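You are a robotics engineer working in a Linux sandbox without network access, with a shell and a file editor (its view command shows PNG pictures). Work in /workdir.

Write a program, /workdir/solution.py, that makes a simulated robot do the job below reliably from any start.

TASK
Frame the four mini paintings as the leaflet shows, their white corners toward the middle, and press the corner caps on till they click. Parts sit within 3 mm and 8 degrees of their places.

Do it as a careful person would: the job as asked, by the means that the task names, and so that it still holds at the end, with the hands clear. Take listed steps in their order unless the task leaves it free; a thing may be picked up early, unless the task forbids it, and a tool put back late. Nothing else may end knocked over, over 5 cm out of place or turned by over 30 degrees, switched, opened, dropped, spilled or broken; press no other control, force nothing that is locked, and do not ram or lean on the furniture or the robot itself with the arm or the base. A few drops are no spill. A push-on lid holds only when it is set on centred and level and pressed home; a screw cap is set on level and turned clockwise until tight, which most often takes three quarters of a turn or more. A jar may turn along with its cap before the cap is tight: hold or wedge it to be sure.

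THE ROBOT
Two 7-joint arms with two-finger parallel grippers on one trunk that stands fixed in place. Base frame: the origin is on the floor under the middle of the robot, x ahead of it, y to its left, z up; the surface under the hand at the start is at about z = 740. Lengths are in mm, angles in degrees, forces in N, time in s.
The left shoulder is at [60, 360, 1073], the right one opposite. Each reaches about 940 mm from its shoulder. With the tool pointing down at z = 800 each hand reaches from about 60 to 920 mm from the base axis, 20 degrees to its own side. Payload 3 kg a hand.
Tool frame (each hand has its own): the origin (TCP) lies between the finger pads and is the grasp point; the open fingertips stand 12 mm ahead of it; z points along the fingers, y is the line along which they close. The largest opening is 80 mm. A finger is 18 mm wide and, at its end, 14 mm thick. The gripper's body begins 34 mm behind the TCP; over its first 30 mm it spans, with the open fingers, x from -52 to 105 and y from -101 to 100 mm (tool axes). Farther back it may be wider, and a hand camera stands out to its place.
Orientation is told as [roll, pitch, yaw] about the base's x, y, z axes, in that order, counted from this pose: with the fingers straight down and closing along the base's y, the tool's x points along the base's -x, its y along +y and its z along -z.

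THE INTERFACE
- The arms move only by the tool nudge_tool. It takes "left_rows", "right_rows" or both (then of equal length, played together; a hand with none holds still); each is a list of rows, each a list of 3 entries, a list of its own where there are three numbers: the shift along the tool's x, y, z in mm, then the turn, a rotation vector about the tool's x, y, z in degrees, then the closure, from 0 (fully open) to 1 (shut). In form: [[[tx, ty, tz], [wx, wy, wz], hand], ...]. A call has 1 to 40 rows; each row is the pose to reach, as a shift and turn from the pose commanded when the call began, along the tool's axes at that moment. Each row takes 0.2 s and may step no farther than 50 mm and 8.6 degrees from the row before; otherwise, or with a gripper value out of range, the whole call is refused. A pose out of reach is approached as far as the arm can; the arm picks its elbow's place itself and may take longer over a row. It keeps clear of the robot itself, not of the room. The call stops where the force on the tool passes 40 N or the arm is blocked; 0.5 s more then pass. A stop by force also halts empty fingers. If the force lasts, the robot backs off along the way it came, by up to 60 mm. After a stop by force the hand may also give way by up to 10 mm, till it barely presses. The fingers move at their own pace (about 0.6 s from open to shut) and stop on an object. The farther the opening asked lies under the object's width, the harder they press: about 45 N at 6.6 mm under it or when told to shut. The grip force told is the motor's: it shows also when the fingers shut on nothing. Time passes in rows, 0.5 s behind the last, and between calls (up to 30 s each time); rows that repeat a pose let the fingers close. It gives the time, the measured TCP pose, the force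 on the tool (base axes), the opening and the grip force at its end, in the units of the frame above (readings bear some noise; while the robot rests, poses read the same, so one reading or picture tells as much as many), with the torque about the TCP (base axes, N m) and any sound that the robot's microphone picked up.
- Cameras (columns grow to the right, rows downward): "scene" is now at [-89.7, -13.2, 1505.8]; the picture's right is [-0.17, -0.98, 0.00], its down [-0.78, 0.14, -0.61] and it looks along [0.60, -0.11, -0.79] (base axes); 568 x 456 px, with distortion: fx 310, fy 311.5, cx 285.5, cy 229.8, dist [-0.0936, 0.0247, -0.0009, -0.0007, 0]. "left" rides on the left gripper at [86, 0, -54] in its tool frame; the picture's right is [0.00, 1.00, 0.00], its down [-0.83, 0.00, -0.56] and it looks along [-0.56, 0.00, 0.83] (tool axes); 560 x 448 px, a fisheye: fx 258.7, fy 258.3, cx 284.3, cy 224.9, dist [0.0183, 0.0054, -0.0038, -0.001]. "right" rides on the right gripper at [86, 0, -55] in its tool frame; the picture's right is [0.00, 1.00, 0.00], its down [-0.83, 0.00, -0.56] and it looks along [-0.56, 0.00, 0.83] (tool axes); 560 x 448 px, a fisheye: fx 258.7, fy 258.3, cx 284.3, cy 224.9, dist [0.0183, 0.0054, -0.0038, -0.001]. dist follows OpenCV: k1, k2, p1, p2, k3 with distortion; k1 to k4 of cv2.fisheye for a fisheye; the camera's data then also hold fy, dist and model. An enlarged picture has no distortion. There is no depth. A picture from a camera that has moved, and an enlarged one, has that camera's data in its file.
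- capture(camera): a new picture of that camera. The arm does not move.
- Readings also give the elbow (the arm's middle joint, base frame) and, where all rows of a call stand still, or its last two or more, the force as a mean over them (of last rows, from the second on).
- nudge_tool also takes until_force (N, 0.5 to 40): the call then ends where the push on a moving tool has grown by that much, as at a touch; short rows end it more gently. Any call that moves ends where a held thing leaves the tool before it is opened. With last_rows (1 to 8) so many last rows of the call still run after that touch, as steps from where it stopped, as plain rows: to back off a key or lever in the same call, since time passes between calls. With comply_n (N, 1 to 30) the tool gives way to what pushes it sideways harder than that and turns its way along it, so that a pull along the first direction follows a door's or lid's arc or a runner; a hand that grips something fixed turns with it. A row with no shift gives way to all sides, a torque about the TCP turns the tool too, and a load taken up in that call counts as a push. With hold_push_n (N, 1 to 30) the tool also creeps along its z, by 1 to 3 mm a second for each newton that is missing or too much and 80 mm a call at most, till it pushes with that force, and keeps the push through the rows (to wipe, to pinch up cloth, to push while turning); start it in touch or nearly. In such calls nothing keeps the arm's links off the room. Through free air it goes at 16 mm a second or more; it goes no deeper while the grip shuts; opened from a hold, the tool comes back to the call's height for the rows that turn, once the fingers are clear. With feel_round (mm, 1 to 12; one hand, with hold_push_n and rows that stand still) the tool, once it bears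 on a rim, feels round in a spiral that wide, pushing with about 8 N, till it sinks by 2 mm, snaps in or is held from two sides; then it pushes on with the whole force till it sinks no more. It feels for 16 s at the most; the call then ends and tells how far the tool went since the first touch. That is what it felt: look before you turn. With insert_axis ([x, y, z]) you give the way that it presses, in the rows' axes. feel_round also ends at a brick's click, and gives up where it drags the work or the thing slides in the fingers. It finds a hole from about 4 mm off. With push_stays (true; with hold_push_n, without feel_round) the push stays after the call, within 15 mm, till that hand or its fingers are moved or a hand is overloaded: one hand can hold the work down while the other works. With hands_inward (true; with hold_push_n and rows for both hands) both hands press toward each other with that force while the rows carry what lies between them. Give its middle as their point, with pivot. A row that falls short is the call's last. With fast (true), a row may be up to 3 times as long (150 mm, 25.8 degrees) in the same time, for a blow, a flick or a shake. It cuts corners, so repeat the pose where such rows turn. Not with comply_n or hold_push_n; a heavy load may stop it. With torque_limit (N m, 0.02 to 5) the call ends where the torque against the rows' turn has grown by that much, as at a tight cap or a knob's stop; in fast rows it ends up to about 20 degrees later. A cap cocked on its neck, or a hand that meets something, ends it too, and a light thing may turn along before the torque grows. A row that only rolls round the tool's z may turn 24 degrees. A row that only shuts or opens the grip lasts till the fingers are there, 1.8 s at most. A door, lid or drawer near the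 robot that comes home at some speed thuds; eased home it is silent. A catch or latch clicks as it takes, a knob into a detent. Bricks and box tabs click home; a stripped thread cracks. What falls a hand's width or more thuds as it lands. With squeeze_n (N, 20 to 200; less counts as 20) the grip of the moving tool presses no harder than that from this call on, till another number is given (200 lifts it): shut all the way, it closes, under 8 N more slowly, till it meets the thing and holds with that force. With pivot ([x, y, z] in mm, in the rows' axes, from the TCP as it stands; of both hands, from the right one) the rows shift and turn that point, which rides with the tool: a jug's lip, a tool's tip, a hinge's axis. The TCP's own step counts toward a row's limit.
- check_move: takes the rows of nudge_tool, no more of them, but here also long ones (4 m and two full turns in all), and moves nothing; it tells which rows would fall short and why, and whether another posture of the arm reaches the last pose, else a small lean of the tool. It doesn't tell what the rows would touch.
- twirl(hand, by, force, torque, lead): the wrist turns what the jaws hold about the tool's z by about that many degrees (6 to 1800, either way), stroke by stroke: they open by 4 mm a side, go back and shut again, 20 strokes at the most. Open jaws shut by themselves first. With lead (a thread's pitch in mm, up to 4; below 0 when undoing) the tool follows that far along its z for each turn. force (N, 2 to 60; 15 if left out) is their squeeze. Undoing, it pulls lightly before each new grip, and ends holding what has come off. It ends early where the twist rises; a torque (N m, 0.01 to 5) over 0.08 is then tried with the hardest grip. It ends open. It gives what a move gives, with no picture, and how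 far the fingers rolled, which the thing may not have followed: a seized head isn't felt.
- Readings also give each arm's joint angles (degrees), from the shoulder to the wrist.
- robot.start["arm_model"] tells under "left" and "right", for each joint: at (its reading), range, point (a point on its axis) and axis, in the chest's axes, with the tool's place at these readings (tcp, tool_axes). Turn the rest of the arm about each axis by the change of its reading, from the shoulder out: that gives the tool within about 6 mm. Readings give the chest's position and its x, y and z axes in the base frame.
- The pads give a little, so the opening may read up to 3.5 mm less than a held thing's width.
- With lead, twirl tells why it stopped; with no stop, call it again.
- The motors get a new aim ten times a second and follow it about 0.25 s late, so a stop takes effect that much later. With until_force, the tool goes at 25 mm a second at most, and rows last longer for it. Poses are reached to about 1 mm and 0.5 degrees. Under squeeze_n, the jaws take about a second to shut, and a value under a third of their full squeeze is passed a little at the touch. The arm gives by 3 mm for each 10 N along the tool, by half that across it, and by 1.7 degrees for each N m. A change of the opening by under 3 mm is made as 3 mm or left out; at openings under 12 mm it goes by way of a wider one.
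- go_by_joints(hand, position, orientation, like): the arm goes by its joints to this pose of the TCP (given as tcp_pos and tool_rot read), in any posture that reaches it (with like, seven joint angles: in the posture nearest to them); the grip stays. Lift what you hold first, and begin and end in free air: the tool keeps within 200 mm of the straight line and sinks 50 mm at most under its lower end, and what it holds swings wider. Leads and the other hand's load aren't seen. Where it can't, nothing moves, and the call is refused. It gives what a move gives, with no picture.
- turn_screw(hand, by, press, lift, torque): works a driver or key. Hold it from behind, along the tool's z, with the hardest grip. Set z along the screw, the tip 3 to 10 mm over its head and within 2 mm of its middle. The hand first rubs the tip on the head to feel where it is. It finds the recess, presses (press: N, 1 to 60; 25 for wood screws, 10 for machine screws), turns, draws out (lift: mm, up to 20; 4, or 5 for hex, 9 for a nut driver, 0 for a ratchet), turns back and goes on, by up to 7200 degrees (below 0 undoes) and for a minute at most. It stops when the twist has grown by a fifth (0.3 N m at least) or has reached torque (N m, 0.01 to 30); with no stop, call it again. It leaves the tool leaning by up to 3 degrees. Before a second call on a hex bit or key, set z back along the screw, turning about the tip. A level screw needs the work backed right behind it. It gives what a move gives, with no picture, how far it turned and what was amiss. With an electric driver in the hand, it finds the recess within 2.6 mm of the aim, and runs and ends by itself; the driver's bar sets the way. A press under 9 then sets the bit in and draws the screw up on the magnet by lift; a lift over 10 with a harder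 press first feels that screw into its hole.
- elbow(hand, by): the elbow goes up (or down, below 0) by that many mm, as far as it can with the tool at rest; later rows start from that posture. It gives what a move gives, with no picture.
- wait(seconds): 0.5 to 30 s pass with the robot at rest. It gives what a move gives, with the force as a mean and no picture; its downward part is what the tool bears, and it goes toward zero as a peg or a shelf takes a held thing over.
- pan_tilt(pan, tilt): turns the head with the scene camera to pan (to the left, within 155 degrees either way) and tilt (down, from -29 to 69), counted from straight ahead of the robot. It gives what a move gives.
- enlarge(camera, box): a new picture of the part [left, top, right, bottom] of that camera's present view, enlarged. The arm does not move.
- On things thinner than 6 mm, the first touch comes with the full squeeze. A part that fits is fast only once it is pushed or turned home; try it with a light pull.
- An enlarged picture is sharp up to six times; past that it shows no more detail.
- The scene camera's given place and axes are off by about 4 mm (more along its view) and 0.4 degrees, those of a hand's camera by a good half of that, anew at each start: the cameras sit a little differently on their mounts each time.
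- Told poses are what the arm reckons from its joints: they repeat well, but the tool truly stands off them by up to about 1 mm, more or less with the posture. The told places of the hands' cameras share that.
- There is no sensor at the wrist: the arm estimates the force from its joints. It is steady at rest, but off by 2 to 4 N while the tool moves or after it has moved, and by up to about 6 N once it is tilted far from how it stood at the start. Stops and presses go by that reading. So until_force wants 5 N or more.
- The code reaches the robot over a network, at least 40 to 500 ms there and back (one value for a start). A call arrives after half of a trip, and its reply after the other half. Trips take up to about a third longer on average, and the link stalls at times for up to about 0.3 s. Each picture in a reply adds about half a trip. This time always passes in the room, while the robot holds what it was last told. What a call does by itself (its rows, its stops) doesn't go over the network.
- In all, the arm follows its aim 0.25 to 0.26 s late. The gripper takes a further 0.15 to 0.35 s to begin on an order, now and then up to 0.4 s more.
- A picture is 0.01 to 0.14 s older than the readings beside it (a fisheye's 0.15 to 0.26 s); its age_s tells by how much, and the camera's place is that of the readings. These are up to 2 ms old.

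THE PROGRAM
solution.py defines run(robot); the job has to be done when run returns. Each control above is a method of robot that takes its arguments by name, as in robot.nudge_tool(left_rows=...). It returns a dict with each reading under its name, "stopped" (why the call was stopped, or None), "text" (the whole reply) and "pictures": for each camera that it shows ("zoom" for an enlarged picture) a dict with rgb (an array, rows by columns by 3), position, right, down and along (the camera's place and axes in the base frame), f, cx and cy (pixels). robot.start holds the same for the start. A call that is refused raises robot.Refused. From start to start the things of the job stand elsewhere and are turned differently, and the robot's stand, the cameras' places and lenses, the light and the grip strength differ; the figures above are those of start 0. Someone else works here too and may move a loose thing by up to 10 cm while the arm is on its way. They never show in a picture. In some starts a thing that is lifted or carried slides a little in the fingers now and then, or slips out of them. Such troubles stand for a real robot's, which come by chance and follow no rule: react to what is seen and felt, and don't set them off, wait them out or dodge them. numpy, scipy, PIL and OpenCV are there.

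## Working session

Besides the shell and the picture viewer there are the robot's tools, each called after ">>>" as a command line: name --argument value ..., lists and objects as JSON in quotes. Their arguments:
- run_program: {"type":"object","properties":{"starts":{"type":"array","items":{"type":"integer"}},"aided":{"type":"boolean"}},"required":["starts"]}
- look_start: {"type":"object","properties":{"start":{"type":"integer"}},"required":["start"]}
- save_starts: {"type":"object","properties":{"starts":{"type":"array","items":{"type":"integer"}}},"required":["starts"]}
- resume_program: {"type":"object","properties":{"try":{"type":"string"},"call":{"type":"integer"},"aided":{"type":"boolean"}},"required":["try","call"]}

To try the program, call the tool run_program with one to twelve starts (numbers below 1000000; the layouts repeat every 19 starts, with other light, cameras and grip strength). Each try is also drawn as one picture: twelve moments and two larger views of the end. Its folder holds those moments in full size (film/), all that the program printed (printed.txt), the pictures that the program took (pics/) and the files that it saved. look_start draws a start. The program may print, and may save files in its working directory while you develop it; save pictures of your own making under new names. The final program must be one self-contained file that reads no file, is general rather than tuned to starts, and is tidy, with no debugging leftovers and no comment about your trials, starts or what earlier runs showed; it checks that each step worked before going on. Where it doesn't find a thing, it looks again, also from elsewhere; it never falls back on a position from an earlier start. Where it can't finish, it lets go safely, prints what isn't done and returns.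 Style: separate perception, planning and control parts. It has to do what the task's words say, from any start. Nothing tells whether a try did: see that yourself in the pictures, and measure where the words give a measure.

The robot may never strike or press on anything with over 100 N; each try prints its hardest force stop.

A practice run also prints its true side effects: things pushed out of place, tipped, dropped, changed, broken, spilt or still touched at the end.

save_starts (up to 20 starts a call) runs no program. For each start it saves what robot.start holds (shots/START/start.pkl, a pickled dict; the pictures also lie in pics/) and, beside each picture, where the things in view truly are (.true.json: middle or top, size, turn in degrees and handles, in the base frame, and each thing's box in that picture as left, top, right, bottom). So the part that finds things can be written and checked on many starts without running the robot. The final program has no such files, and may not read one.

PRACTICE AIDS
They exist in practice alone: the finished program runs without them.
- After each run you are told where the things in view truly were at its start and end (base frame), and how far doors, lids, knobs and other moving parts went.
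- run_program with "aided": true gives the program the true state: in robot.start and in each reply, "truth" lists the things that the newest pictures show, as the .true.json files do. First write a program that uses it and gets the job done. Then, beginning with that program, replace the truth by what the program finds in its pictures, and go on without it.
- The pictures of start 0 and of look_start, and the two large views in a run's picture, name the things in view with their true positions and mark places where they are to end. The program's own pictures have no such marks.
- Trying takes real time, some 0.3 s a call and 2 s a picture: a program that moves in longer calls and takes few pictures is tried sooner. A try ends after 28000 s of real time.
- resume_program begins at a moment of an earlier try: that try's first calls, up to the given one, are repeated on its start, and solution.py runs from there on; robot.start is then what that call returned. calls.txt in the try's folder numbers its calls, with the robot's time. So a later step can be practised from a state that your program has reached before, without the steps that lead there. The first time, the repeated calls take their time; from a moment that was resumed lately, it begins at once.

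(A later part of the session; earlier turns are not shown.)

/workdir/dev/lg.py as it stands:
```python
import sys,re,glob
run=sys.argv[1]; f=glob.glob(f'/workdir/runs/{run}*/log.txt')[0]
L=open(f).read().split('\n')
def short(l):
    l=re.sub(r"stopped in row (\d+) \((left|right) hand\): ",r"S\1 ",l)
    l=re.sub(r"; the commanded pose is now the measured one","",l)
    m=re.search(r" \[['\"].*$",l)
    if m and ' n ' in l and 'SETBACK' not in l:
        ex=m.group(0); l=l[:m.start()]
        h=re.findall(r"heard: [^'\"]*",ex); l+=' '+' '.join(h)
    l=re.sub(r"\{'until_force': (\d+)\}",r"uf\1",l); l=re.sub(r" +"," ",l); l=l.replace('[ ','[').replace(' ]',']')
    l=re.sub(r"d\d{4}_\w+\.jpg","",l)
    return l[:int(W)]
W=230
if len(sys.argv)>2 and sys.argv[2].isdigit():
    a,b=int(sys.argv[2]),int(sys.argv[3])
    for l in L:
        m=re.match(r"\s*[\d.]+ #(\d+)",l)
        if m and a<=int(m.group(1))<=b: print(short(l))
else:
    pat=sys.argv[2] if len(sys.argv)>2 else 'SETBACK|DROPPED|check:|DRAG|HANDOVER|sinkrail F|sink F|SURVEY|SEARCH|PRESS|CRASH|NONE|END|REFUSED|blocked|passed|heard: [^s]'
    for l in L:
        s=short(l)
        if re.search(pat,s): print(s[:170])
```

```bash
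cd /workdir && cat src/e_kit.py && cat dev/res.py dev/x2.py && cat dev/dbg.py && cat /tmp/t3.py
```

```text
# ======================================================================================
# The kit and its leaflet. The board's frame lies on top of the work board, under the
# middle of the back panel, with x toward the panel's hanger.
# ======================================================================================

BOARD_THICKNESS = 18.0
BOARD_SPAN = np.array([[-175.0, 145.0], [-360.0, 360.0]])
PANEL_TOP, PEG_TOP, POST_TOP = 9.0, 21.0, 41.0
LAP_LENGTH = 18.5
LEAFLET_LEAN = 20.5
QUARTERS = ((1, 1), (1, -1), (-1, 1), (-1, -1))
PINS = [(s * x, t * y, top) for s, t in QUARTERS for x, y, top in ((84, 104, POST_TOP), (34, 30, PEG_TOP), (34, 58, PEG_TOP))]
ACROSS = turn(EZ, -90)


def board_shape():
    """The work board with the back panel in its jig."""
    shape = Shape()
    for s in (-1, 1):
        shape.line((s * 93.9, -70 if s < 0 else 20, PANEL_TOP), (s * 93.9, 70, PANEL_TOP), EZ, step=6)
        shape.line((BOARD_SPAN[0, (s + 1) // 2], -355, 0), (BOARD_SPAN[0, (s + 1) // 2], 355, 0), EZ, step=12)
        shape.line((-170, s * 360, 0), (140, s * 360, 0), EZ, step=12)
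    for s, t in QUARTERS:
        shape.line((s * 93.9, t * 75, PANEL_TOP), (s * 93.9, t * 110, PANEL_TOP), EZ, step=5)
        shape.line((s * 90, t * 114, PANEL_TOP), (0, t * 114, PANEL_TOP), EZ, step=6)
        shape.line((s * 101.7, t * 76, 7.4), (s * 101.7, t * 120, 7.4), EZ, step=5)
        shape.line((s * 94, t * 121.7, 7.4), (0, t * 121.7, 7.4), EZ, step=6)
    for x, y, top in PINS:
        shape.lathe(x, y, 3.0, np.arange(PANEL_TOP + 1.5, top - 1.5, 2.5))
        shape.circle((x, y, top - 1.2), 3.0, 1, rim=True)
    return shape


def post_tip_shape():
    """What shows of a corner post above the rails, from the middle of its top."""
    shape = Shape()
    shape.lathe(0, 0, 3.0, np.linspace(-6.5, -2, 8))
    shape.circle((0, 0, -1.2), 3.0, 1, rim=True, count=20)
    shape.circle((0, 0, 0), 1.8, 1, count=14)
    return shape


def board_boxes(sunk=0.0):
    """The work board and the back panel in its jig, with their tops lower by sunk, and the pins."""
    return Boxes.spanning((*BOARD_SPAN.ravel(), -BOARD_THICKNESS, -sunk), (-102, 102, -122, 122, -5, PANEL_TOP - sunk),
                          (94, 118, -15, 15, -5, PANEL_TOP - sunk),
                          *[(x - 3, x + 3, y - 3, y + 3, PANEL_TOP, top) for x, y, top in PINS])


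def fittings_boxes():
    """What is of wood or brass on the bare board: the jig, the hanger and the pins."""
    return Boxes.spanning(*[(*sorted((s * 93, s * 103)), -123, 123, 0, 8) for s in (-1, 1)],
                          *[(-103, 103, *sorted((s * 113, s * 123)), 0, 8) for s in (-1, 1)],
                          (93, 119, -16, 16, 0, PANEL_TOP),
                          *[(x - 3.5, x + 3.5, y - 3.5, y + 3.5, PANEL_TOP, top) for x, y, top in PINS])


def spacer_shape():
    span = (-26, 26, -16, 16, -10, 10)
    shape = Shape(Boxes.spanning(span))
    shape.box(span, step=2.5)
    for s, t in QUARTERS:
        shape.hole((s * 14, 0, t * 10), 3.5, t)
    return shape


def painting_shape():
    span = (-35, 35, -25, 25, -8, 8)
    shape = Shape(Boxes.spanning(span))
    shape.box(span, step=2.5)
    return shape


def rail_shape(length, laps):
    """A rail whose half laps are at its top (laps = 1) or its bottom (laps = -1)."""
    end, shoulder = length / 2, length / 2 - LAP_LENGTH
    whole, short = (-end, end, -9, 9, *sorted((0, 12 * laps))), (-shoulder, shoulder, -9, 9, *sorted((0, -12 * laps)))
    shape = Shape(Boxes.spanning(whole, short, (-shoulder, shoulder, -9, 9, -2, 2)))
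    shape.box(whole, step=4, weight=0.6, skip=[(2, int(laps < 0))])
    shape.box(short, step=4, weight=0.6, skip=[(2, int(laps > 0))])
    for s, t in QUARTERS:
        shape.line((s * shoulder, t * 9, 0), (s * end, t * 9, 0), -laps * EZ, t * EY)
        shape.line((s * end, t * 9, 0), (s * end, 0, 0), -laps * EZ, s * EX)
        shape.hole((s * (end - 9), 0, 6 * (laps + t)), 3.8, t)
    return shape


def cap_shape():
    shape = Shape()
    shape.circle((0, 0, -6.75), 7.5, -1, rim=True, count=28)
    shape.circle((0, 0, 4.35), 7.5, 1, rim=True, count=28)
    shape.hole((0, 0, -6.75), 3.3, -1)
    shape.lathe(0, 0, 7.5, np.linspace(-5.8, 3.4, 7))
    radii = np.linspace(0.8, 6.8, 9)
    shape.lathe(0, 0, radii, np.sqrt(12.9 ** 2 - radii ** 2) - 6.15, np.degrees(np.arccos(radii / 12.9)))
    return shape


@dataclass(eq=False)
class Kind:
    """A kind of part. Its frame lies in its middle, with x along it and z up in the finished frame."""

    name: str
    tint: str
    size: tuple
    shape: Shape
    places: list
    lead: float
    symmetries: tuple = (np.eye(4), turn(EZ, 180))
    white_corner: tuple = None

    def __post_init__(self):
        self.half = np.array(self.size) / 2
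        self.box = Boxes(np.eye(4), self.half)
        self.solids = self.shape.solids if len(self.shape.solids) else self.box
        self.slender = self.size[0] > 100


def painting(colour, quarter):
    place = shift(34 * quarter[0], 44 * quarter[1], PANEL_TOP + 16) @ ACROSS
    return Kind(f'{colour} painting', colour, (70, 50, 16), painting_shape(), [place], 12.0, (np.eye(4),),
                (29 * quarter[1], -19 * quarter[0], 8))


BOARD, POST_TIP = board_shape(), post_tip_shape()
SPACER = Kind('spacer', 'pale wood', (52, 32, 20), spacer_shape(),
              [shift(34 * s, 44 * t, PANEL_TOP + 10) @ ACROSS for s, t in QUARTERS], PEG_TOP - PANEL_TOP)
PAINTINGS = [painting(*entry) for entry in zip(('teal', 'pink', 'gold', 'blue'), QUARTERS)]
LONG_RAIL = Kind('long rail', 'dark wood', (226, 18, 24), rail_shape(226, -1),
                 [shift(84 * s, 0, PANEL_TOP + 12) @ ACROSS for s in (1, -1)], POST_TOP - PANEL_TOP)
SHORT_RAIL = Kind('short rail', 'dark wood', (186, 18, 24), rail_shape(186, 1),
                  [shift(0, 104 * s, PANEL_TOP + 12) for s in (1, -1)], POST_TOP - PANEL_TOP - 12)
CAP = Kind('cap', 'gold', (15, 15, 13.5), cap_shape(),
           [shift(84 * s, 104 * t, PANEL_TOP + 24 + 6.75) for s, t in QUARTERS], POST_TOP - PANEL_TOP - 24,
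           tuple(turn(EZ, angle) for angle in range(0, 360, 15)))
STEPS = ([SPACER], PAINTINGS, [LONG_RAIL], [SHORT_RAIL], [CAP])
KINDS = [kind for step in STEPS for kind in step]


@dataclass(eq=False)
class Part:
    """A part that has been seen. place is set once it sits in the picture frame."""

    kind: Kind
    frame: np.ndarray
    score: float = 0.0
    place: np.ndarray = None
    held: bool = False
    detours: int = 0
    setbacks: int = 0

    @property
    def solids(self):
        return self.kind.solids.moved(self.frame)


def solids_of(parts):
    return sum((part.solids for part in parts), Boxes())


def leaflet_shape():
    """The lower and side edges of the leaflet's face, from the middle of the lower one."""
    shape, lean = Shape(), rot(EY * LEAFLET_LEAN)
    shape.line(-205 * EY, 205 * EY, -lean[:, 0], step=8)
    for s in (-1, 1):
        shape.line(s * 210 * EY, s * 210 * EY + 120 * lean[:, 2], -lean[:, 0], step=8)
    return shape


def leaflet_boxes():
    """The leaflet's tent, from the middle of its lower front edge."""
    face = Boxes.spanning((0, 30, -212, 212, 0, 285)).moved(turn(EY, LEAFLET_LEAN))
    return face + Boxes.spanning((96, 195, -212, 212, 0, 265), (40, 96, -212, 212, 0, 110))


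def pads_shape():
    """The edges of the wide open fingers' dark pads, in the tool's frame."""
    shape = Shape()
    for s in (-1, 1):
        shape.line((8.75, s * 49.2, -4.8), (8.75, s * 49.2, 7), EX, step=0.7)
        shape.line((7.75, s * 48.2, -5.8), (-7.75, s * 48.2, -5.8), -EZ, step=0.7)
        shape.line((8.75, s * 41, 9.27), (8.75, s * 47.5, 9.27), EX, step=0.35)
        shape.line((-8.75, s * 41, -5.8), (-8.75, s * 47.5, -5.8), -EZ, step=0.35)
    return shape


PADS = pads_shape()

import glob
def resumed(robot,run,n):
    st=pickle.load(open(glob.glob(f'/workdir/runs/{run}/p{n:04d}_state.pkl')[0],'rb')); s=int(run.split('start')[1])
    P=Proxy(robot); 
    f=f'/workdir/shots/{s}/start.pkl'
    P.start=pickle.load(open(f,'rb')); G['n']=n
    job=G['job']=Job(P); sc=job.scene; sc.board=st['board']; sc.surveyed_board=st.get('datum',st['board']); sc.leaflet=Boxes(*st['leaflet']); BY={k.name:k for k in KINDS}
    for name,fr,score,place,held,det,sb in st['parts']:
        k=BY[name]; sc.parts.append(Part(k,fr,score,None if place is None else [p for p in k.places if np.allclose(p,place)][0],held,det,0))
    for h,d in zip(job.hands,st['hands']):
        h.reach.failed=d.pop('failed'); l=d.pop('load'); h.__dict__.update(d); h.calibrated=True
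    return job
def guarded(f):
    try: f()
    except Exception:
        log('CRASH',traceback.format_exc()); print('CRASH',traceback.format_exc()[-600:])
    log('END')

def corners(job,hand,tag,which):
    sc=job.scene
    for s,t in which:
        p=apply(sc.board,(84*s,104*t,21))
        hand.opening=80.0
        best=None
        for tool in leaning_tools(np.arange(0,360,30),[28]):
            tool=tool.copy(); tool[:3,3]=0
            cam=tool@hand.mount
            tool[:3,3]=p+150*EZ-cam[:3,3]
            c=hand.reach.strain(tool[None],hand.joints[6])[0]
            if (HAND+finger_boxes(80)).grown(8).fit_at(tool[None],sc.obstacles()).all() and (best is None or c<best[0]): best=(c,tool)
        job.travel(hand,best[1])
        pic=hand.look(Boxes(pose(None,p),(14,14,4)).corners())
        dump(f'corner_{tag}',(s,t,bare(pic),sc.board))
def raw(job,hand,offs,closures,**kw):
    R=hand.pose[:3,:3]
    rows=[[(R.T@np.array(o,float)).tolist(),[0,0,0],c] for o,c in zip(offs,closures)]
    o=job.robot.nudge_tool(left_rows=rows,**kw); hand.read(o); hand.aim=hand.pose
    log('RAW',offs[-1],closures[-1],o['left_tcp_pos'],o['left_tool_rot'],'F',o['left_contact_force'],'T',o['left_ft_torque'],o['left_finger_gap'],o['stopped'])
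def exp(job):
    hand=job.hands[0]; sc=job.scene
    rail=[p for p in sc.parts if p.kind is LONG_RAIL and p.frame[0,3]>sc.board[0,3]][0]
    tool=raised(hand.aim,-62)
    log('tool',tool.round(2))
    hand.opening=21.5
    hand.align(raised(tool,25)); hand.lower(tool,8)
    hand.set_opening(0,squeeze_n=45)
    raw(job,hand,[(0,0,0)]*3,[1]*3)
    for k in range(4): raw(job,hand,[(1,0,0)]*3,[1]*3)
    raw(job,hand,[(0,0,0)]*3,[1]*3)
    raw(job,hand,[(0,0,0)]*3,[1]*3)
    raw(job,hand,[(0,0,0)]*1,[1-24/80])
    raw(job,hand,[(0,0,0)]*3,[1-24/80]*3)
    hand.opening=24
    hand.align(tool); job.rise(hand,60)
    corners(job,hand,'b',[(1,1),(1,-1)])
def run(robot):
    job=resumed(robot,'016_start43',378)
    guarded(lambda: exp(job))


import pickle,time,os,traceback
np.set_printoptions(suppress=True,linewidth=200,precision=1)
LOG=open('log.txt','w'); G=dict(clock=0,n=0,truth=[],job=None,k=0)
def log(*a):
    print(f"{G['clock']:6.1f} #{G['n']}",*a,file=LOG); LOG.flush()
class Proxy:
    def __init__(s,r): s._r=r; s.start=r.start; s.Refused=r.Refused
    def __getattr__(s,name):
        f=getattr(s._r,name)
        def g(**kw):
            G['n']+=1
            try: o=f(**kw)
            except s.Refused as e: log('REFUSED',name,e); raise
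            G['clock']=o.get('clock',G['clock']); G['last']=o
            if o.get('truth'): G['truth']=o['truth']['things'] if isinstance(o['truth'],dict) else o['truth']
            if name=='check_move' and 'every row is in reach' not in o['text']: log('   check:',o['text'][:300].replace('\n',' | '))
            if name in('elbow','go_by_joints','pan_tilt'): log('   ',name,kw)
            return o
        return g
_play=Hand.play
def play(self,path,**kw):
    r=_play(self,path,**kw); o=G['last']; k=self.side
    extra=[l for l in o['text'].split('\n') if not l.startswith(('left_','right_','chest','head pan','clock','left joints','right joints'))]
    log('     ',k[0],'n',len(path),'to',path[-1][:3,3],'err',(self.pose-path[-1])[:3,3],round(apart(self.pose,path[-1])[1],1),'F',o[k+'_contact_force'],'gap',self.gap,'q',self.joints.round().astype(int),{k:v for k,v in kw.items() if k!='insert_axis'} or '',(r or '').replace('the force on the tool changed by as much as was asked','TOUCH').split('; the commanded')[0],extra or '')
    return r
Hand.play=play
def draw(pic,items,gamma=0.7):
    im=(255*(pic.rgb[...,::-1]/255.)**gamma).astype(np.uint8).copy()
    for it in items:
        m=Match(it[0],it[1],pic,it[2] if len(it)>2 else Boxes(),1.0)
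        for uv,a in zip(m.pixels,m.agreement(it[1])):
            cv2.circle(im,tuple((uv*16).astype(int)),16,(0,255,0) if a>0.4 else (0,0,255),-1,cv2.LINE_AA,4)
    return im
def keep(name,pic,items=()):
    G['k']+=1; n=f"d{G['n']:04d}_{name}.jpg"; cv2.imwrite(n,draw(pic,items)); return n
def dump(name,obj):
    pickle.dump(obj,open(f"p{G['n']:04d}_{name}.pkl",'wb'))
def bare(p): return dict(frame=p.frame,rgb=p.rgb.astype(np.uint8),focal=p.focal,centre=p.centre,model=p.model,dist=p.dist,blinds=(p.blinds.frames,p.blinds.halves),grey=p.grey)
def bx(b): return (b.frames,b.halves)
def where(frame):
    b=inverse(G['job'].scene.board)@frame
    return f'{b[:3,3]} y{heading(frame):.0f} t{tilt(frame):.0f}'
def near_truth(frame):
    T=[t for t in G['truth'] if 'centre' in t]
    if not T: return ''
    t=min(T,key=lambda t:np.linalg.norm(frame[:3,3]-t['centre']))
    return f"| true {t['name']} d{frame[:3,3]-t['centre']} y{t.get('yaw')} t{t.get('tilt')}"
def wrap(owner,name,after=None,before=None):
    f=getattr(owner,name) if not isinstance(owner,dict) else owner[name]
    def g(*a,**k):
        if before: before(*a,**k)
        r=f(*a,**k)
        if after: after(r,*a,**k)
        return r
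    if isinstance(owner,dict): owner[name]=g
    else: setattr(owner,name,g)
def _sb(self,*a):
    Exception.__init__(self,*a); log('SETBACK',*a,[f.name for f in traceback.extract_stack()[-6:-1] if f.name!='g'])
Setback.__init__=_sb
def show_move(m):
    if m is None: return 'NONE'
    h=m.hold
    return f"{m.hand.side[0]} c{m.cost:.1f} p{pitch_of(h.tool):.0f} r{roll_of(h.tool):.0f} w{h.width:.0f}/{h.opening:.0f} g{h.grip[:3,3]} "+('drag' if m.dragged else 'fit' if m.place is not None else 'hand' if m.takeover is not None else 'down')+' '+where(m.target)
def state():
    j=G['job']; sc=j.scene
    return dict(board=sc.board,datum=sc.surveyed_board,leaflet=bx(sc.leaflet),parts=[(p.kind.name,p.frame,p.score,p.place,p.held,p.detours,p.setbacks) for p in sc.parts],
        hands=[dict(pose=h.pose,aim=h.aim,joints=h.joints,gap=h.gap,opening=h.opening,parked=h.parked,mount=h.mount,grey=h.grey,failed=h.reach.failed,load=h.load and (sc.parts.index(h.load.part),h.load.grip,h.load.width,h.load.tries)) for h in j.hands])
M=globals()
wrap(Planner,'first_move',lambda r,s,p:(log('  first',show_move(r)),r is None and dump('noplan',state())))
wrap(Planner,'next_move',lambda r,s,h:log('  next',show_move(r)))
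wrap(Job,'fetch',before=lambda s,p:(log('FETCH',p.kind.name,where(p.frame)),dump('state',state())))
wrap(Job,'survey',lambda r,s,*a:[log('board',s.scene.board[:3,3],round(heading(s.scene.board),2),'mounts',[(inverse(h.told_mount)@h.mount)[:3,3] for h in s.hands])],before=lambda s,*a:log('SURVEY',a))
def _fp(r,pics,sc,spots):
    for p in r: log('  found',p.kind.name,f'{p.score:.2f}',where(p.frame),near_truth(p.frame))
    dump('find',([bare(p) for p in pics],state(),spots)); dump('truth',G['truth'])
wrap(M,'find_parts',_fp)
def _ex(r,part,pics,sc):
    board,occ=sc.board,sc.screens(part)
    log('  examine',f'{r.score:.2f}',where(r.frame),'moved',(r.frame-part.frame)[:3,3],keep('ex',pics[-1],[(r.kind.shape,r.frame,occ)]),near_truth(r.frame))
    dump('ex',(part.kind.name,part.frame,[bare(p) for p in pics],board,bx(occ),G['truth'])); dump('exs',(sc.parts.index(part),state()))
wrap(M,'examine',_ex)
def _mg(r,kind,tool,grip,pics):
    d=inverse(tool)@(tool@inverse(r[0])); d0=inverse(grip)
    log('  grip',f'{r[1]:.2f}','slid',(d-d0)[:3,3],rotvec(d@grip),near_truth(tool@inverse(r[0]))); G['held']=(kind.shape,tool@inverse(r[0])); G['pics']=pics
    dump('grip',(kind.name,tool,grip,[bare(p) for p in pics],G['job'].scene.board,G['truth']))
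wrap(M,'measure_grip',_mg)
def _fpo(r,tip,pics,occ): log('  post',f'{r[1]:.2f}',(r[0]-tip)[:3,3],keep('post',pics[-1],[(POST_TIP,r[0],occ)])); G['post']=(POST_TIP,r[0],occ); dump('post',(tip,[bare(p) for p in pics],bx(occ)))
wrap(M,'find_post',_fpo)
def _sp0(s,h,end): G['b0']=s.scene.board; G['post']=None
def _sp(r,s,h,end):
    b=r@inverse(end); occ=s.scene.lying()+h.load.part.solids
    log('  sight','board',(s.scene.board-G['b0'])[:3,3],'target',(r-G['b0']@end)[:3,3],f"sup {support(BOARD,b,G['pics'],occ)[0]:.2f}",keep('sight',G['pics'][-1],[G['held'],G['post'] or (BOARD,b,occ)]))
wrap(Job,'sight_place',_sp,_sp0)
def _fs(r,part,target,pics,sc):
    kind,occ=part.kind,sc.screens(part)
    log('  seated',f'{r.score:.2f}',(r.frame-target)[:3,3],rotvec(r.frame@inverse(target)),keep('seat',pics[0],[(kind.shape,r.frame,occ)]),near_truth(r.frame))
    dump('seat',(kind.name,target,[bare(p) for p in pics],bx(occ),G['truth']))
wrap(M,'find_seated',_fs)
wrap(Job,'sink',lambda r,s,h,t,*a:log('  sink',r,(h.pose-t)[:3,3]))
wrap(Job,'sink_rail',lambda r,s,h,t,*a:log('  sinkrail',r,(h.pose-t)[:3,3]))
wrap(Job,'drag',before=lambda *a:log('DRAG'))
wrap(Job,'confirm',lambda r,s,h,p,*a:log('PLACED',p.kind.name,where(p.frame)))
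wrap(Job,'press_home',before=lambda *a:log('PRESS HOME'))
wrap(Job,'hand_over',before=lambda *a:log('HANDOVER'))
wrap(Job,'set_down',before=lambda *a:log('SETDOWN'))
wrap(Job,'search_near',before=lambda *a:log('SEARCH NEAR'))
def _b0(s,h,*a): G['b0']=G['job'].scene.board
wrap(Job,'anchor',lambda r,s,p:log('  anchor',(s.scene.board-G['b0'])[:3,3]),_b0)
def run(robot):
    t0=time.process_time()
    job=G['job']=Job(Proxy(robot))
    try: job.do()
    except Exception:
        log('CRASH',traceback.format_exc()); print('CRASH',traceback.format_exc()[-600:])
    log('END cpu',round(time.process_time()-t0))
    txt=open('log.txt').read()
    print('placed',txt.count('PLACED'),'setbacks',txt.count('SETBACK'),'clock',G['clock'])
exec(open('/workdir/dev/lib4.py').read())
import sys
ims=[]
for f in sorted(glob.glob(f'/workdir/runs/{sys.argv[1]}*/p*_corner_*.pkl')):
    s,t,p,board=pickle.load(open(f,'rb')); p=pic_of(p)
    im=ortho(p,board,(84*s-14,84*s+14),(104*t-14,104*t+14),21,res=0.055)
    cv2.putText(im,f'{s},{t} '+f[-5],(200,60),0,0.8,(0,255,0),2); ims.append(cv2.resize(im,(500,500)))
rows=[np.hstack(ims[i:i+4]) for i in range(0,len(ims),4)]
cv2.imwrite('/workdir/v/corners.png',np.vstack(rows))
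```

```bash
cd /workdir && cat src/g_plan.py
```

```text
# ======================================================================================
# Planning: grips, reach, where a part goes next, and the way there
# ======================================================================================

# A hold is a way to have a part between the jaws: the tool's pose in the part's frame (grip) and in the
# room (tool), the part's width there, the opening to come with, and a cost. Costs of about 1 are mild.
HOLD = np.dtype([('grip', float, (4, 4)), ('tool', float, (4, 4)), ('width', float), ('opening', float),
                 ('cost', float)])
# The gap between a finger and the part, the margin round the finger, and the cost of having no more room.
ROOMS = ((10.0, 5.0, 0.0), (6.0, 4.0, 0.15), (3.5, 2.5, 0.5), (1.75, 1.5, 1.2), (1.75, 0.3, 2.0), (1.0, 0.2, 3.5))
CRUISE_HEIGHT = 62.0
DRAG_LENGTH = 28.0
DETOUR_COST = 3.5
QUARTER_TURN_COST = 5.5
MOST_TRIES = 3


def as_holds(entries):
    return np.array(entries, HOLD).view(np.recarray)


def joined(holds):
    return np.concatenate(holds).view(np.recarray)


def box_holds(kind, middle, half, axis):
    """The holds across one axis of a box within a part."""
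    holds, width = [], 2 * half[axis]
    for side, angle in itertools.product((-1, 1), range(0, 360, 10)):
        closing = side * np.eye(3)[axis]
        rotation = axes(rot(closing * angle) @ np.eye(3)[axis - 1], closing)
        across, along = rotation[:, 0], rotation[:, 2]
        spare = max(3.5, np.abs(across) @ half - 9)
        for offset in np.linspace(-spare, spare, 3 if spare < 8 else 5 if spare < 40 else 11):
            entry = np.min((half + offset * across * np.sign(along)) / np.maximum(np.abs(along), 1e-6))
            for depth, cost in ((4.3, 1.8), (8, 0.9), (11, 0.1), (14, 0.0))[0 if kind.slender and angle % 90 == 0 else 1:]:
                grip = pose(rotation, middle + offset * across + (depth - 12 - entry) * along)
                cost += (np.linalg.norm(middle + offset * across) / (4 + 0.6 * kind.half[0])) ** 2
                holds.append((grip, grip, width, width, cost))
    holds = as_holds(holds)
    return holds[(finger_boxes(width + 0.2).grown((1.5, 0, 0)) + HAND.grown(3)).fit_at(holds.grip, kind.solids)]


def cap_holds():
    """The holds across a cap. They cost the more, the less of its wall lies between the pads."""
    holds, wall = [], np.outer(np.linspace(-6.75, 4.35, 12), EZ)
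    for side, angle, across, along in grid([-1, 1], range(0, 360, 5), range(-6, 7, 3), np.arange(4.75, 11, 1.5)):
        grip = pose(axes(rot(EY * angle) @ EX, side * EY)) @ shift(-across, 0, -along)
        x, _, z = apply(inverse(grip), wall).T
        covered = np.mean((np.abs(x) < 8) & (z < 10))
        if covered > 0.45:
            holds.append((grip, grip, CAP.size[1], CAP.size[1], 2 * (1 - covered) ** 2 + (across / 7) ** 2))
    return as_holds(holds)


@cache
def holds_of(kind):
    """All the holds of a kind of part."""
    if kind is CAP:
        return cap_holds()
    if not kind.slender:
        return joined([box_holds(kind, np.zeros(3), kind.half, axis) for axis in range(3)])
    return joined([box_holds(kind, np.zeros(3), kind.half - LAP_LENGTH * EX, axis) for axis in (1, 2)])


def loose_cap_holds(holds, cap):
    """Holds that start askew or aside of a cap, which the closing jaws then turn or sweep into line."""
    lying, middle = abs(tilt(cap) - 90) < 45, shift(*cap[:3, 3])
    found = []
    for skew, aside in [(s, 0) for s in ((-20, -10, 10, 20) if lying else (-5, 5))] + [(0, a) for a in (-28, -14, 14, 28)]:
        found.append(holds.copy())
        found[-1].tool = middle @ turn(EZ, skew) @ inverse(middle) @ holds.tool @ shift(y=aside)
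        found[-1].opening += lying * abs(skew) / 4 + 2 * abs(aside)
        found[-1].cost += lying * (skew / 15) ** 2 + abs(aside) / 14
    return found


def pitch_of(tools):
    """How far each tool leans about its closing axis; above zero its camera's side is raised."""
    return np.degrees(np.arctan2(tools[..., 2, 0], -tools[..., 2, 2]))


def roll_of(tools):
    """How far each tool's closing axis is off the level."""
    return np.abs(angle_between(tools[..., :3, 1], EZ) - 90)


def in_line(tools, tool, distance=8.0, angle=9.0):
    """Which of the tool poses lie straight over or under another one, and are turned as it is."""
    return ((np.linalg.norm(tools[..., :2, 3] - tool[:2, 3], axis=-1) < distance)
            & (np.sum(tools[..., :3, :3] * tool[:3, :3], axis=(-2, -1)) > 1 + 2 * np.cos(np.radians(angle))))


def leaning_tools(yaws, pitches):
    """Tool poses at the origin, for each yaw and pitch."""
    return poses(rot(np.outer(yaws, EZ))[:, None] @ TOOL_DOWN @ rot(np.outer(pitches, EY)), np.zeros(3))


def room_for(tools, widths, spans, obstacles, rooms=ROOMS):
    """For each tool pose, the cost of the room that the hand has there and the opening that fits it.

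    The jaws have to open wider than span, and to close down to width.
    """
    costs, openings = np.full(len(tools), np.inf), np.zeros(len(tools))
    clear = HAND.fit_at(tools, obstacles)
    for width, span in set(zip(widths, spans)):
        rows = np.nonzero(clear & (widths == width) & (spans == span))[0]
        for gap, margin, cost in rooms[::-1]:
            opening = min(80.0, span + 2 * gap)
            fingers = finger_boxes(width, opening).grown((0.6 * margin, margin, 1.5))
            rows = rows[fingers.fit_at(tools[rows], obstacles)]
            costs[rows], openings[rows] = cost, opening
    rows = np.nonzero(np.isfinite(costs))[0]
    for margin, cost in ((12.0, 0.8), (5.0, 1.2), (2.5, 2.5)):
        rows = rows[~HAND.grown(margin).fit_at(tools[rows], obstacles)]
        costs[rows] += cost
    return costs, openings


def cheapest(costs, finish, chunk, limit=None):
    """The cheapest move that finish(rows) gives. It adds the costs that take long to work out, to a chunk at a time."""
    order = np.argsort(costs)[:np.isfinite(costs).sum()][:limit]
    best = None
    for first in range(0, len(order), chunk):
        if best and best.cost < costs[order[first]] + 0.6:
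            break
        best = better(best, finish(order[first:first + chunk]))
    return best


def better(*moves):
    return min((move for move in moves if move and np.isfinite(move.cost)), key=lambda move: move.cost, default=None)


class Reach:
    """What tool poses cost one arm."""

    def __init__(self, kinematics):
        self.kinematics = kinematics
        self.known, self.failed = {}, []

    def joints(self, tools):
        """Roughly the joint angles for each tool pose; not numbers where it is out of reach."""
        cells = np.rint(np.hstack([tools[:, :3, 3] / 12, tools[:, :3, 1] / 0.08, tools[:, :3, 2] / 0.08]))
        keys = [cell.tobytes() for cell in cells.astype(np.int16)]
        new = {key: tool for key, tool in zip(keys, tools) if key not in self.known}
        if new:
            joints, reached = self.kinematics.solve(list(new.values()))
            self.known.update(zip(new, np.where(reached[:, None], joints, np.nan)))
        return np.array([self.known[key] for key in keys]).reshape(-1, 7)

    def strain(self, tools, wrist):
        """The cost of each tool pose, coming from the last joint's angle wrist.

        Besides the joints' limits, it shuns an elbow that leans back to where the cameras have not looked.
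        """
        joints = self.joints(tools)
        middle = (self.kinematics.low[6] + self.kinematics.high[6]) / 2
        limits = ((joints[:, 1], 70, 90), (joints[:, 1], 2, -9), (np.abs(joints[:, 2]), 12, 40),
                  (joints[:, 3], 155, 166), (joints[:, 3], 65, 45), (np.abs(joints[:, 4]), 60, 115),
                  (joints[:, 5], 15, -8), (np.abs(joints[:, 6] - middle), 110, 132))
        costs = sum(np.maximum((angles - easy) / (hard - easy), 0) ** 2 for angles, easy, hard in limits)
        costs += np.abs(joints[:, 6] - wrist) / 300
        for tool in self.failed:
            costs += 3.0 * in_line(tools, tool, 15, 17)
        return np.nan_to_num(costs, nan=np.inf)


@dataclass
class Move:
    """What a hand does with a part: it brings it to target and opens to opening.

    There the part is fitted to its place, or taken over by the other hand, or else set down.
    A part that is dragged is not gripped at all.
    """

    cost: float
    hand: object
    hold: np.record
    target: np.ndarray
    opening: float
    place: np.ndarray = None
    takeover: np.record = None
    dragged: bool = False


class Planner:
    """Chooses poses and paths for the hands from what is known of the scene. It moves nothing."""

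    def __init__(self, scene, hands):
        self.scene, self.hands = scene, hands
        self.bases = sum((arm_base_boxes(hand.kinematics.shoulder) for hand in hands), Boxes())

    def other(self, hand):
        return self.hands[1 - self.hands.index(hand)]

    def obstacles(self, without=None):
        """What a hand at work must keep clear of, also when it is lifted from there."""
        return self.scene.obstacles(without) + self.bases + self.bases.moved(shift(z=-85))

    def holds_on(self, part):
        """The holds on a loose part that a hand has room for, with their openings."""
        spins = part.kind.symmetries[:(len(part.kind.symmetries) + 1) // 2]
        holds = joined([holds_of(part.kind)] * len(spins))
        holds.tool = part.frame @ np.repeat(spins, len(holds) // len(spins), axis=0) @ holds.grip
        pitch, roll = pitch_of(holds.tool), roll_of(holds.tool)
        holds.cost += (pitch / 60) ** 2 + (roll / (6 if part.kind is CAP else 25)) ** 2
        holds = holds[(pitch > -32) & (pitch < 62) & (roll < (8 if part.kind is CAP else 30))]
        if part.kind is CAP and self.scene.overhang(part) > 0:
            holds = joined([holds, *loose_cap_holds(holds, part.frame)])
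        costs, holds.opening = room_for(holds.tool, holds.width, holds.opening, self.obstacles(part))
        holds.cost += costs
        return holds[np.isfinite(costs)]

    def within_reach(self, hand, holds, part):
        """The holds that a hand can get to, with what that costs it."""
        sideways = apply(inverse(self.scene.board), part.frame[:3, 3])[1]
        holds = holds[np.argsort(holds.cost)[:6000]]
        holds.cost += hand.reach.strain(holds.tool, hand.joints[6]) + 0.5 * hand.parked
        holds.cost += np.maximum(-hand.outward * sideways - 250, 0) / 50 + 0.7 * ~in_line(holds.tool, hand.pose)
        return holds[np.isfinite(holds.cost)]

    def first_move(self, part):
        """The best way to bring a loose part nearer to its place, or None."""
        holds = self.holds_on(part)
        choices = [(hand, self.within_reach(hand, holds, part)) for hand in self.hands]
        best = self.best_use(part, choices, part.kind in self.scene.step())
        if part.kind.slender and lies_flat(part.frame) and self.scene.overhang(part) > 0:
            best = better(best, *[self.dragging(hand, part) for hand in self.hands])
        return best

    def dragging(self, hand, part):
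        """The best move that draws a rail away from the board's edge, under the tips of the shut fingers.

        This suits a rail on its side; one that stands on its narrow face tends to tip and jam.
        """
        middle = part.frame[:3, 3]
        pull = DRAG_LENGTH * off_board_direction(self.scene.board, part.frame)
        tools = shift(*middle + EZ * (np.abs(part.frame[2, :3]) @ part.kind.half + 12)) @ leaning_tools(
            heading(part.frame) + np.array([90, 270]), [0])
        holds = self.within_reach(hand, as_holds([(inverse(part.frame) @ tool, tool, 0, 0, 0) for tool in tools]), part)
        obstacles = self.obstacles(part)
        holds = holds[HAND.grown(5).fit_at(holds.tool, obstacles) & HAND.grown(5).fit_at(shift(*pull) @ holds.tool, obstacles)]
        if not len(holds) or part.solids.moved(shift(*pull + 5 * EZ)).touching(obstacles).any():
            return None
        hold = holds[np.argmin(holds.cost)]
        turns_left = np.rint(tilt(part.frame) / 90)
        cost = hold.cost + DETOUR_COST * (1 + part.detours) + QUARTER_TURN_COST * turns_left + (1 if turns_left == 1 else 5)
        return Move(cost, hand, hold, shift(*pull) @ part.frame, 0.0, dragged=True)

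    @staticmethod
    def present_hold(hand):
        return as_holds([(hand.load.grip, hand.pose, hand.load.width, hand.load.width, 0.0)])

    def next_move(self, hand):
        """The best thing to do with the part that a hand holds, or None. A grip that keeps failing is given up."""
        may_fit = hand.load.part.kind in self.scene.step() and hand.load.tries < MOST_TRIES
        return self.best_use(hand.load.part, [(hand, self.present_hold(hand))], may_fit)

    def putting_away(self, hand):
        return self.setting_down(hand, hand.load.part, self.present_hold(hand))

    def best_use(self, part, choices, may_fit):
        best = better(*[self.fitting(hand, part, holds) for hand, holds in choices if may_fit])
        if best is None or best.cost > DETOUR_COST + 1:
            best = better(best, *[self.setting_down(hand, part, holds) for hand, holds in choices])
            if part.kind.slender:
                best = better(best, *[self.handing_over(hand, part, holds[tilt(holds.grip) < 120])
                                      for hand, holds in choices])
        return best

    def fitting(self, hand, part, holds):
        """The best move straight to a free place."""
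        kind, obstacles = part.kind, self.obstacles(part)
        ends = [(place, place @ spin) for place in self.scene.free_places(kind)
                for spin in kind.symmetries[::1 + (kind is CAP)]]
        targets = self.scene.board @ np.array([end for _, end in ends])
        pitch = pitch_of(holds.grip)
        unseen = np.maximum(inverse(holds.grip)[:, 0, 3] + kind.half[0] - 95, 0)
        suitable = ((roll_of(holds.grip) < 6) & (pitch > -27) & (pitch < 33)
                    & (np.linalg.norm(holds.grip[:, :2, 3], axis=1) < 33))
        costs = np.where(suitable, holds.cost + (pitch / 22) ** 2 + unseen / 30, np.inf)

        def finish(rows):
            i, j = grid(rows, range(len(targets))).astype(int).T
            tools = targets[j] @ holds.grip[i]
            wrists = np.repeat(hand.reach.joints(holds.tool[rows])[:, 6], len(targets))
            totals = costs[i] + hand.reach.strain(tools, np.nan_to_num(wrists))
            totals += np.linalg.norm((tools - holds.tool[i])[:, :3, 3], axis=1) / 1000
            near = np.nonzero(totals < totals.min() + 2)[0]
            if not len(near):
                return None
            widths = holds.width[i[near]]
            room, openings = room_for(tools[near], widths, widths, obstacles, ROOMS[1:5])
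            best = np.argmin(totals[near] + 0.3 * room)
            k = near[best]
            return Move(totals[k] + 0.3 * room[best], hand, holds[i[k]], targets[j[k]], openings[best], ends[j[k]][0])

        return cheapest(costs, finish, 30)

    def setting_down(self, hand, part, holds):
        """The best move to a free spot of the board, where the part ends as near upright as the hold allows."""
        kind, board, obstacles = part.kind, self.scene.board, self.obstacles(part)
        pitches = np.arange(-25, 56, 5)
        leans = leaning_tools([0], pitches)
        attitudes = leans @ inverse(holds.grip)[:, None]
        ups = attitudes[..., 2, :3]
        heights = np.abs(ups) @ kind.half
        lowest = apply_each(leans, (HAND.grown(4) + finger_boxes(0).grown(1.8)).corners())[..., 2].min(1)
        heights = np.maximum(heights, attitudes[..., 2, 3] - lowest)
        rest = kind.half[np.argmax(np.abs(ups), axis=-1)]
        turns_left = np.rint(tilt(attitudes) / 90)
        costs = (holds.cost[:, None] + DETOUR_COST * (1 + part.detours) + (heights - rest) / 2 + (pitches / 60) ** 2
                 + (QUARTER_TURN_COST + DETOUR_COST * part.detours) * turns_left)
        aslant = np.abs(ups).max(-1) < np.cos(np.radians(np.where(turns_left > 0, 17, 27)))
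        costs[(heights > rest + 8) | (rest > 26) | aslant] = np.inf
        spots = board @ poses(rot(np.outer(np.arange(0, 360, 30), EZ))[:, None],
                              grid(np.arange(-140, 121, 26), np.arange(-320, 321, 32), [0]))
        awkward = np.linalg.norm(spots[:, :2, 3] - part.frame[:2, 3], axis=1) / 600
        for arm in self.hands:
            distance = np.linalg.norm(spots[:, :2, 3] - arm.kinematics.shoulder[:2], axis=1)
            awkward += np.minimum(np.maximum(np.abs(distance - 550) - 130, 0) / 100, 1.0)

        def finish(rows):
            i, j = np.unravel_index(rows[0], costs.shape)
            resting = pose(attitudes[i, j, :3, :3], heights[i, j] * EZ)
            patch = Boxes(shift(z=21), (*(np.abs(resting[:2, :3]) @ kind.half + 22), 20))
            on_board = off_board(apply_each(inverse(board) @ spots, patch.grown(-12).corners())).max((1, 2)) < 0
            free = np.nonzero(on_board)[0][patch.fit_at(spots[on_board], obstacles)]
            cramped = awkward[free] + 0.8 * ~patch.grown((20, 20, 0)).fit_at(spots[free], obstacles)
            if turns_left[i, j]:
                cramped += 2.0 * ~patch.grown((105, 15, 0)).fit_at(spots[free], obstacles)
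            free, cramped = free[np.argsort(cramped)[:240]], np.sort(cramped)[:240]
            tools = spots[free] @ resting @ holds.grip[i]
            widths = np.full(len(free), holds.width[i])
            room, openings = room_for(tools, widths, widths, obstacles, ROOMS[1:3])
            wrist = np.nan_to_num(hand.reach.joints(holds.tool[[i]])[0, 6])
            totals = costs[i, j] + cramped + room + hand.reach.strain(tools, wrist)
            if not len(free):
                return None
            k = np.argmin(totals)
            return Move(totals[k], hand, holds[i], spots[free[k]] @ resting, openings[k])

        return cheapest(costs.ravel(), finish, 1, 16)

    def handing_over(self, hand, part, holds):
        """The best move that lets the other hand take a rail over from a quarter turn round it."""
        taker, obstacles = self.other(hand), self.obstacles(part)
        square = holds_of(part.kind)[np.abs(holds_of(part.kind).grip[:, 0, 2]) < 0.05]
        square.opening = square.width + 24
        square.cost += (QUARTER_TURN_COST * np.rint(2 - tilt(square.grip) / 90)
                        + DETOUR_COST * (np.abs(square.grip[:, 0, 3]) > 33))
        middle = (hand.kinematics.shoulder + taker.kinematics.shoulder) / 2
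        meetings = poses(rot(np.outer(np.arange(0, 360, 20), EZ))[:, None],
                         grid([400, 480, 560], [-70, 0, 70], [170, 270]) + (*middle[:2], self.scene.board[2, 3]))

        def finish(rows):
            hold = holds[rows[0]]
            giver = (HAND + finger_boxes(hold.width, hold.width + 24)).grown(5).moved(hold.grip)
            options = square[np.abs(square.grip[:, :3, 2] @ hold.grip[:3, 2]) < 0.2]
            body = HAND + finger_boxes(18, 48)
            options = options[body.fit_at(options.grip, giver) & body.fit_at(options.grip @ shift(z=-40), giver)]
            moves = []
            for option in options[np.argsort(options.cost)[:6]]:
                targets = meetings @ pose(swing(hold.grip[:3, 2] + option.grip[:3, 2], -EZ))
                targets = targets[(targets @ hold.grip)[:, 1, 2] * hand.outward < -0.45]
                totals = hold.cost + option.cost + DETOUR_COST + np.zeros(len(targets))
                for arm, tools in ((hand, targets @ hold.grip), (taker, targets @ option.grip)):
                    totals += arm.reach.strain(tools, arm.joints[6])
                    totals[~HAND.grown(30).fit_at(tools, obstacles)] = np.inf
                if len(targets):
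                    moves.append(Move(totals.min(), hand, hold, targets[np.argmin(totals)], hold.width + 24,
                                      takeover=option))
            return better(*moves)

        far_out = np.maximum(1 - np.abs(holds.grip[:, 0, 3]) / (0.6 * part.kind.half[0]), 0)
        return cheapest(np.where(np.abs(holds.grip[:, 0, 2]) < 0.4, holds.cost + 6 * far_out, np.inf), finish, 1, 30)

    def hidden(self, hand, tool, point):
        """How much of what lies round a point the board and the frame hide from the camera of a hand at tool."""
        ring = point + 6 * rot(np.outer(np.arange(0, 360, 45), EZ)) @ EX
        return self.scene.fixed().hide((tool @ hand.mount)[:3, 3], ring).mean()

    def view(self, hand, point, distance, earlier=()):
        """The cost and the tool pose of a view of a point from above, from that distance and unlike earlier pictures."""
        pitches, offsets = np.array([0, 15, 30]), distance * grid([-0.25, 0, 0.25], [-0.25, 0, 0.25], [0])
        tools = leaning_tools(np.arange(0, 360, 20), pitches)
        sighted = apply(hand.mount, distance * EZ)
        tools = poses(tools[:, None, :3, :3], (point - tools[:, :3, :3] @ sighted)[:, None] + offsets)
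        costs = (hand.reach.strain(tools, hand.joints[6]) + np.abs(pitch_of(tools) - 15) / 50
                 + np.resize(2 * np.linalg.norm(offsets, axis=1) / distance, len(tools)))
        for picture in earlier:
            costs += 3 * np.maximum(1 - angle_between((tools @ hand.mount)[:, :3, 3] - point, picture.eye - point) / 40, 0)
        costs[~(HAND + finger_boxes(80)).grown(15).fit_at(tools, self.obstacles())] = np.inf
        return min(((costs[k] + 5 * self.hidden(hand, tools[k], point), tools[k]) for k in np.argsort(costs)[:100]),
                   key=lambda entry: entry[0])

    def parking(self, hand):
        """Tool poses off to the hand's own side, with the elbow ahead of the shoulder, the best first."""
        spot = apply(self.scene.board, (0, 510 * hand.outward, 320))
        spot[0] = hand.kinematics.shoulder[0] + 540
        tools = pose(None, spot) @ leaning_tools(np.arange(0, 360, 30), [0])
        middle = (hand.kinematics.low[6] + hand.kinematics.high[6]) / 2
        return tools[np.argsort(hand.reach.strain(tools, (2 * hand.joints[6] + middle) / 3))[:3]]

    def routes(self, hand, goal):
        """Paths on which a hand and its load get to a pose without touching anything, the plainest first."""
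        other = self.other(hand)
        obstacles = self.scene.obstacles() + self.bases + other.body().moved(other.pose)
        body = hand.body()
        joints = hand.kinematics.solve(goal)[0][0]
        shares = np.linspace(0, 1, 3 + int(np.abs(joints - hand.joints).max() / 20))
        plain = hand.kinematics.forward(hand.joints + shares[:, None] * (joints - hand.joints))[0]
        plain[0], plain[-1] = hand.aim, goal
        under = plain[:, 2, 3] - apply_each(plain, body.corners())[..., 2].min(1)
        plain[:, 2, 3] = np.maximum(hand.aim[2, 3] + shares * (goal - hand.aim)[2, 3],
                                    self.scene.board[2, 3] + CRUISE_HEIGHT + under)
        distance, angle = apart(hand.aim, goal)
        paths = [[goal]] if distance < 70 and angle < 30 else []
        for detour in ((0, 0, 0), (0, 0, 50), (-80, 0, 30), (80, 0, 30), (-160, 0, 60), (0, 100 * hand.outward, 90)):
            paths.append([plain[0], *(shift(*detour) @ plain[1:-1]), plain[-1], goal])
        for margin in (12, 1):
            for path in paths:
                steps = np.array(dense([hand.aim, *path], 20))
                ends = np.minimum(*[np.linalg.norm(steps[:, :2, 3] - end[:2, 3], axis=1) for end in (hand.aim, goal)])
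                if body.grown(margin).fit_at(steps[ends > 30], obstacles).all() and HAND.fit_at(steps, obstacles).all():
                    yield path
```

```bash
cd /workdir; ls runs; python3 dev/lg.py 019 | head -40
```

```text
002_start0
003_start0
004_start0
004_start1
004_start2
004_start3
004_start4
004_start5
004_start6
004_start7
004_start8
004_start9
005_start10
005_start11
005_start12
005_start13
005_start14
005_start15
005_start16
005_start17
005_start18
006_start17
006_start23
006_start36
006_start4
007_start1
007_start14
007_start6
008_start17
009_start10
009_start14
009_start3
009_start8
010_start0
010_start14
011_start8
012_start8
013_start3
014_start46
014_start51
014_start52
014_start53
015_start38
015_start39
015_start40
015_start42
016_start43
016_start44
016_start45
016_start47
018_start43
019_start43
 673.7 #403 END
```

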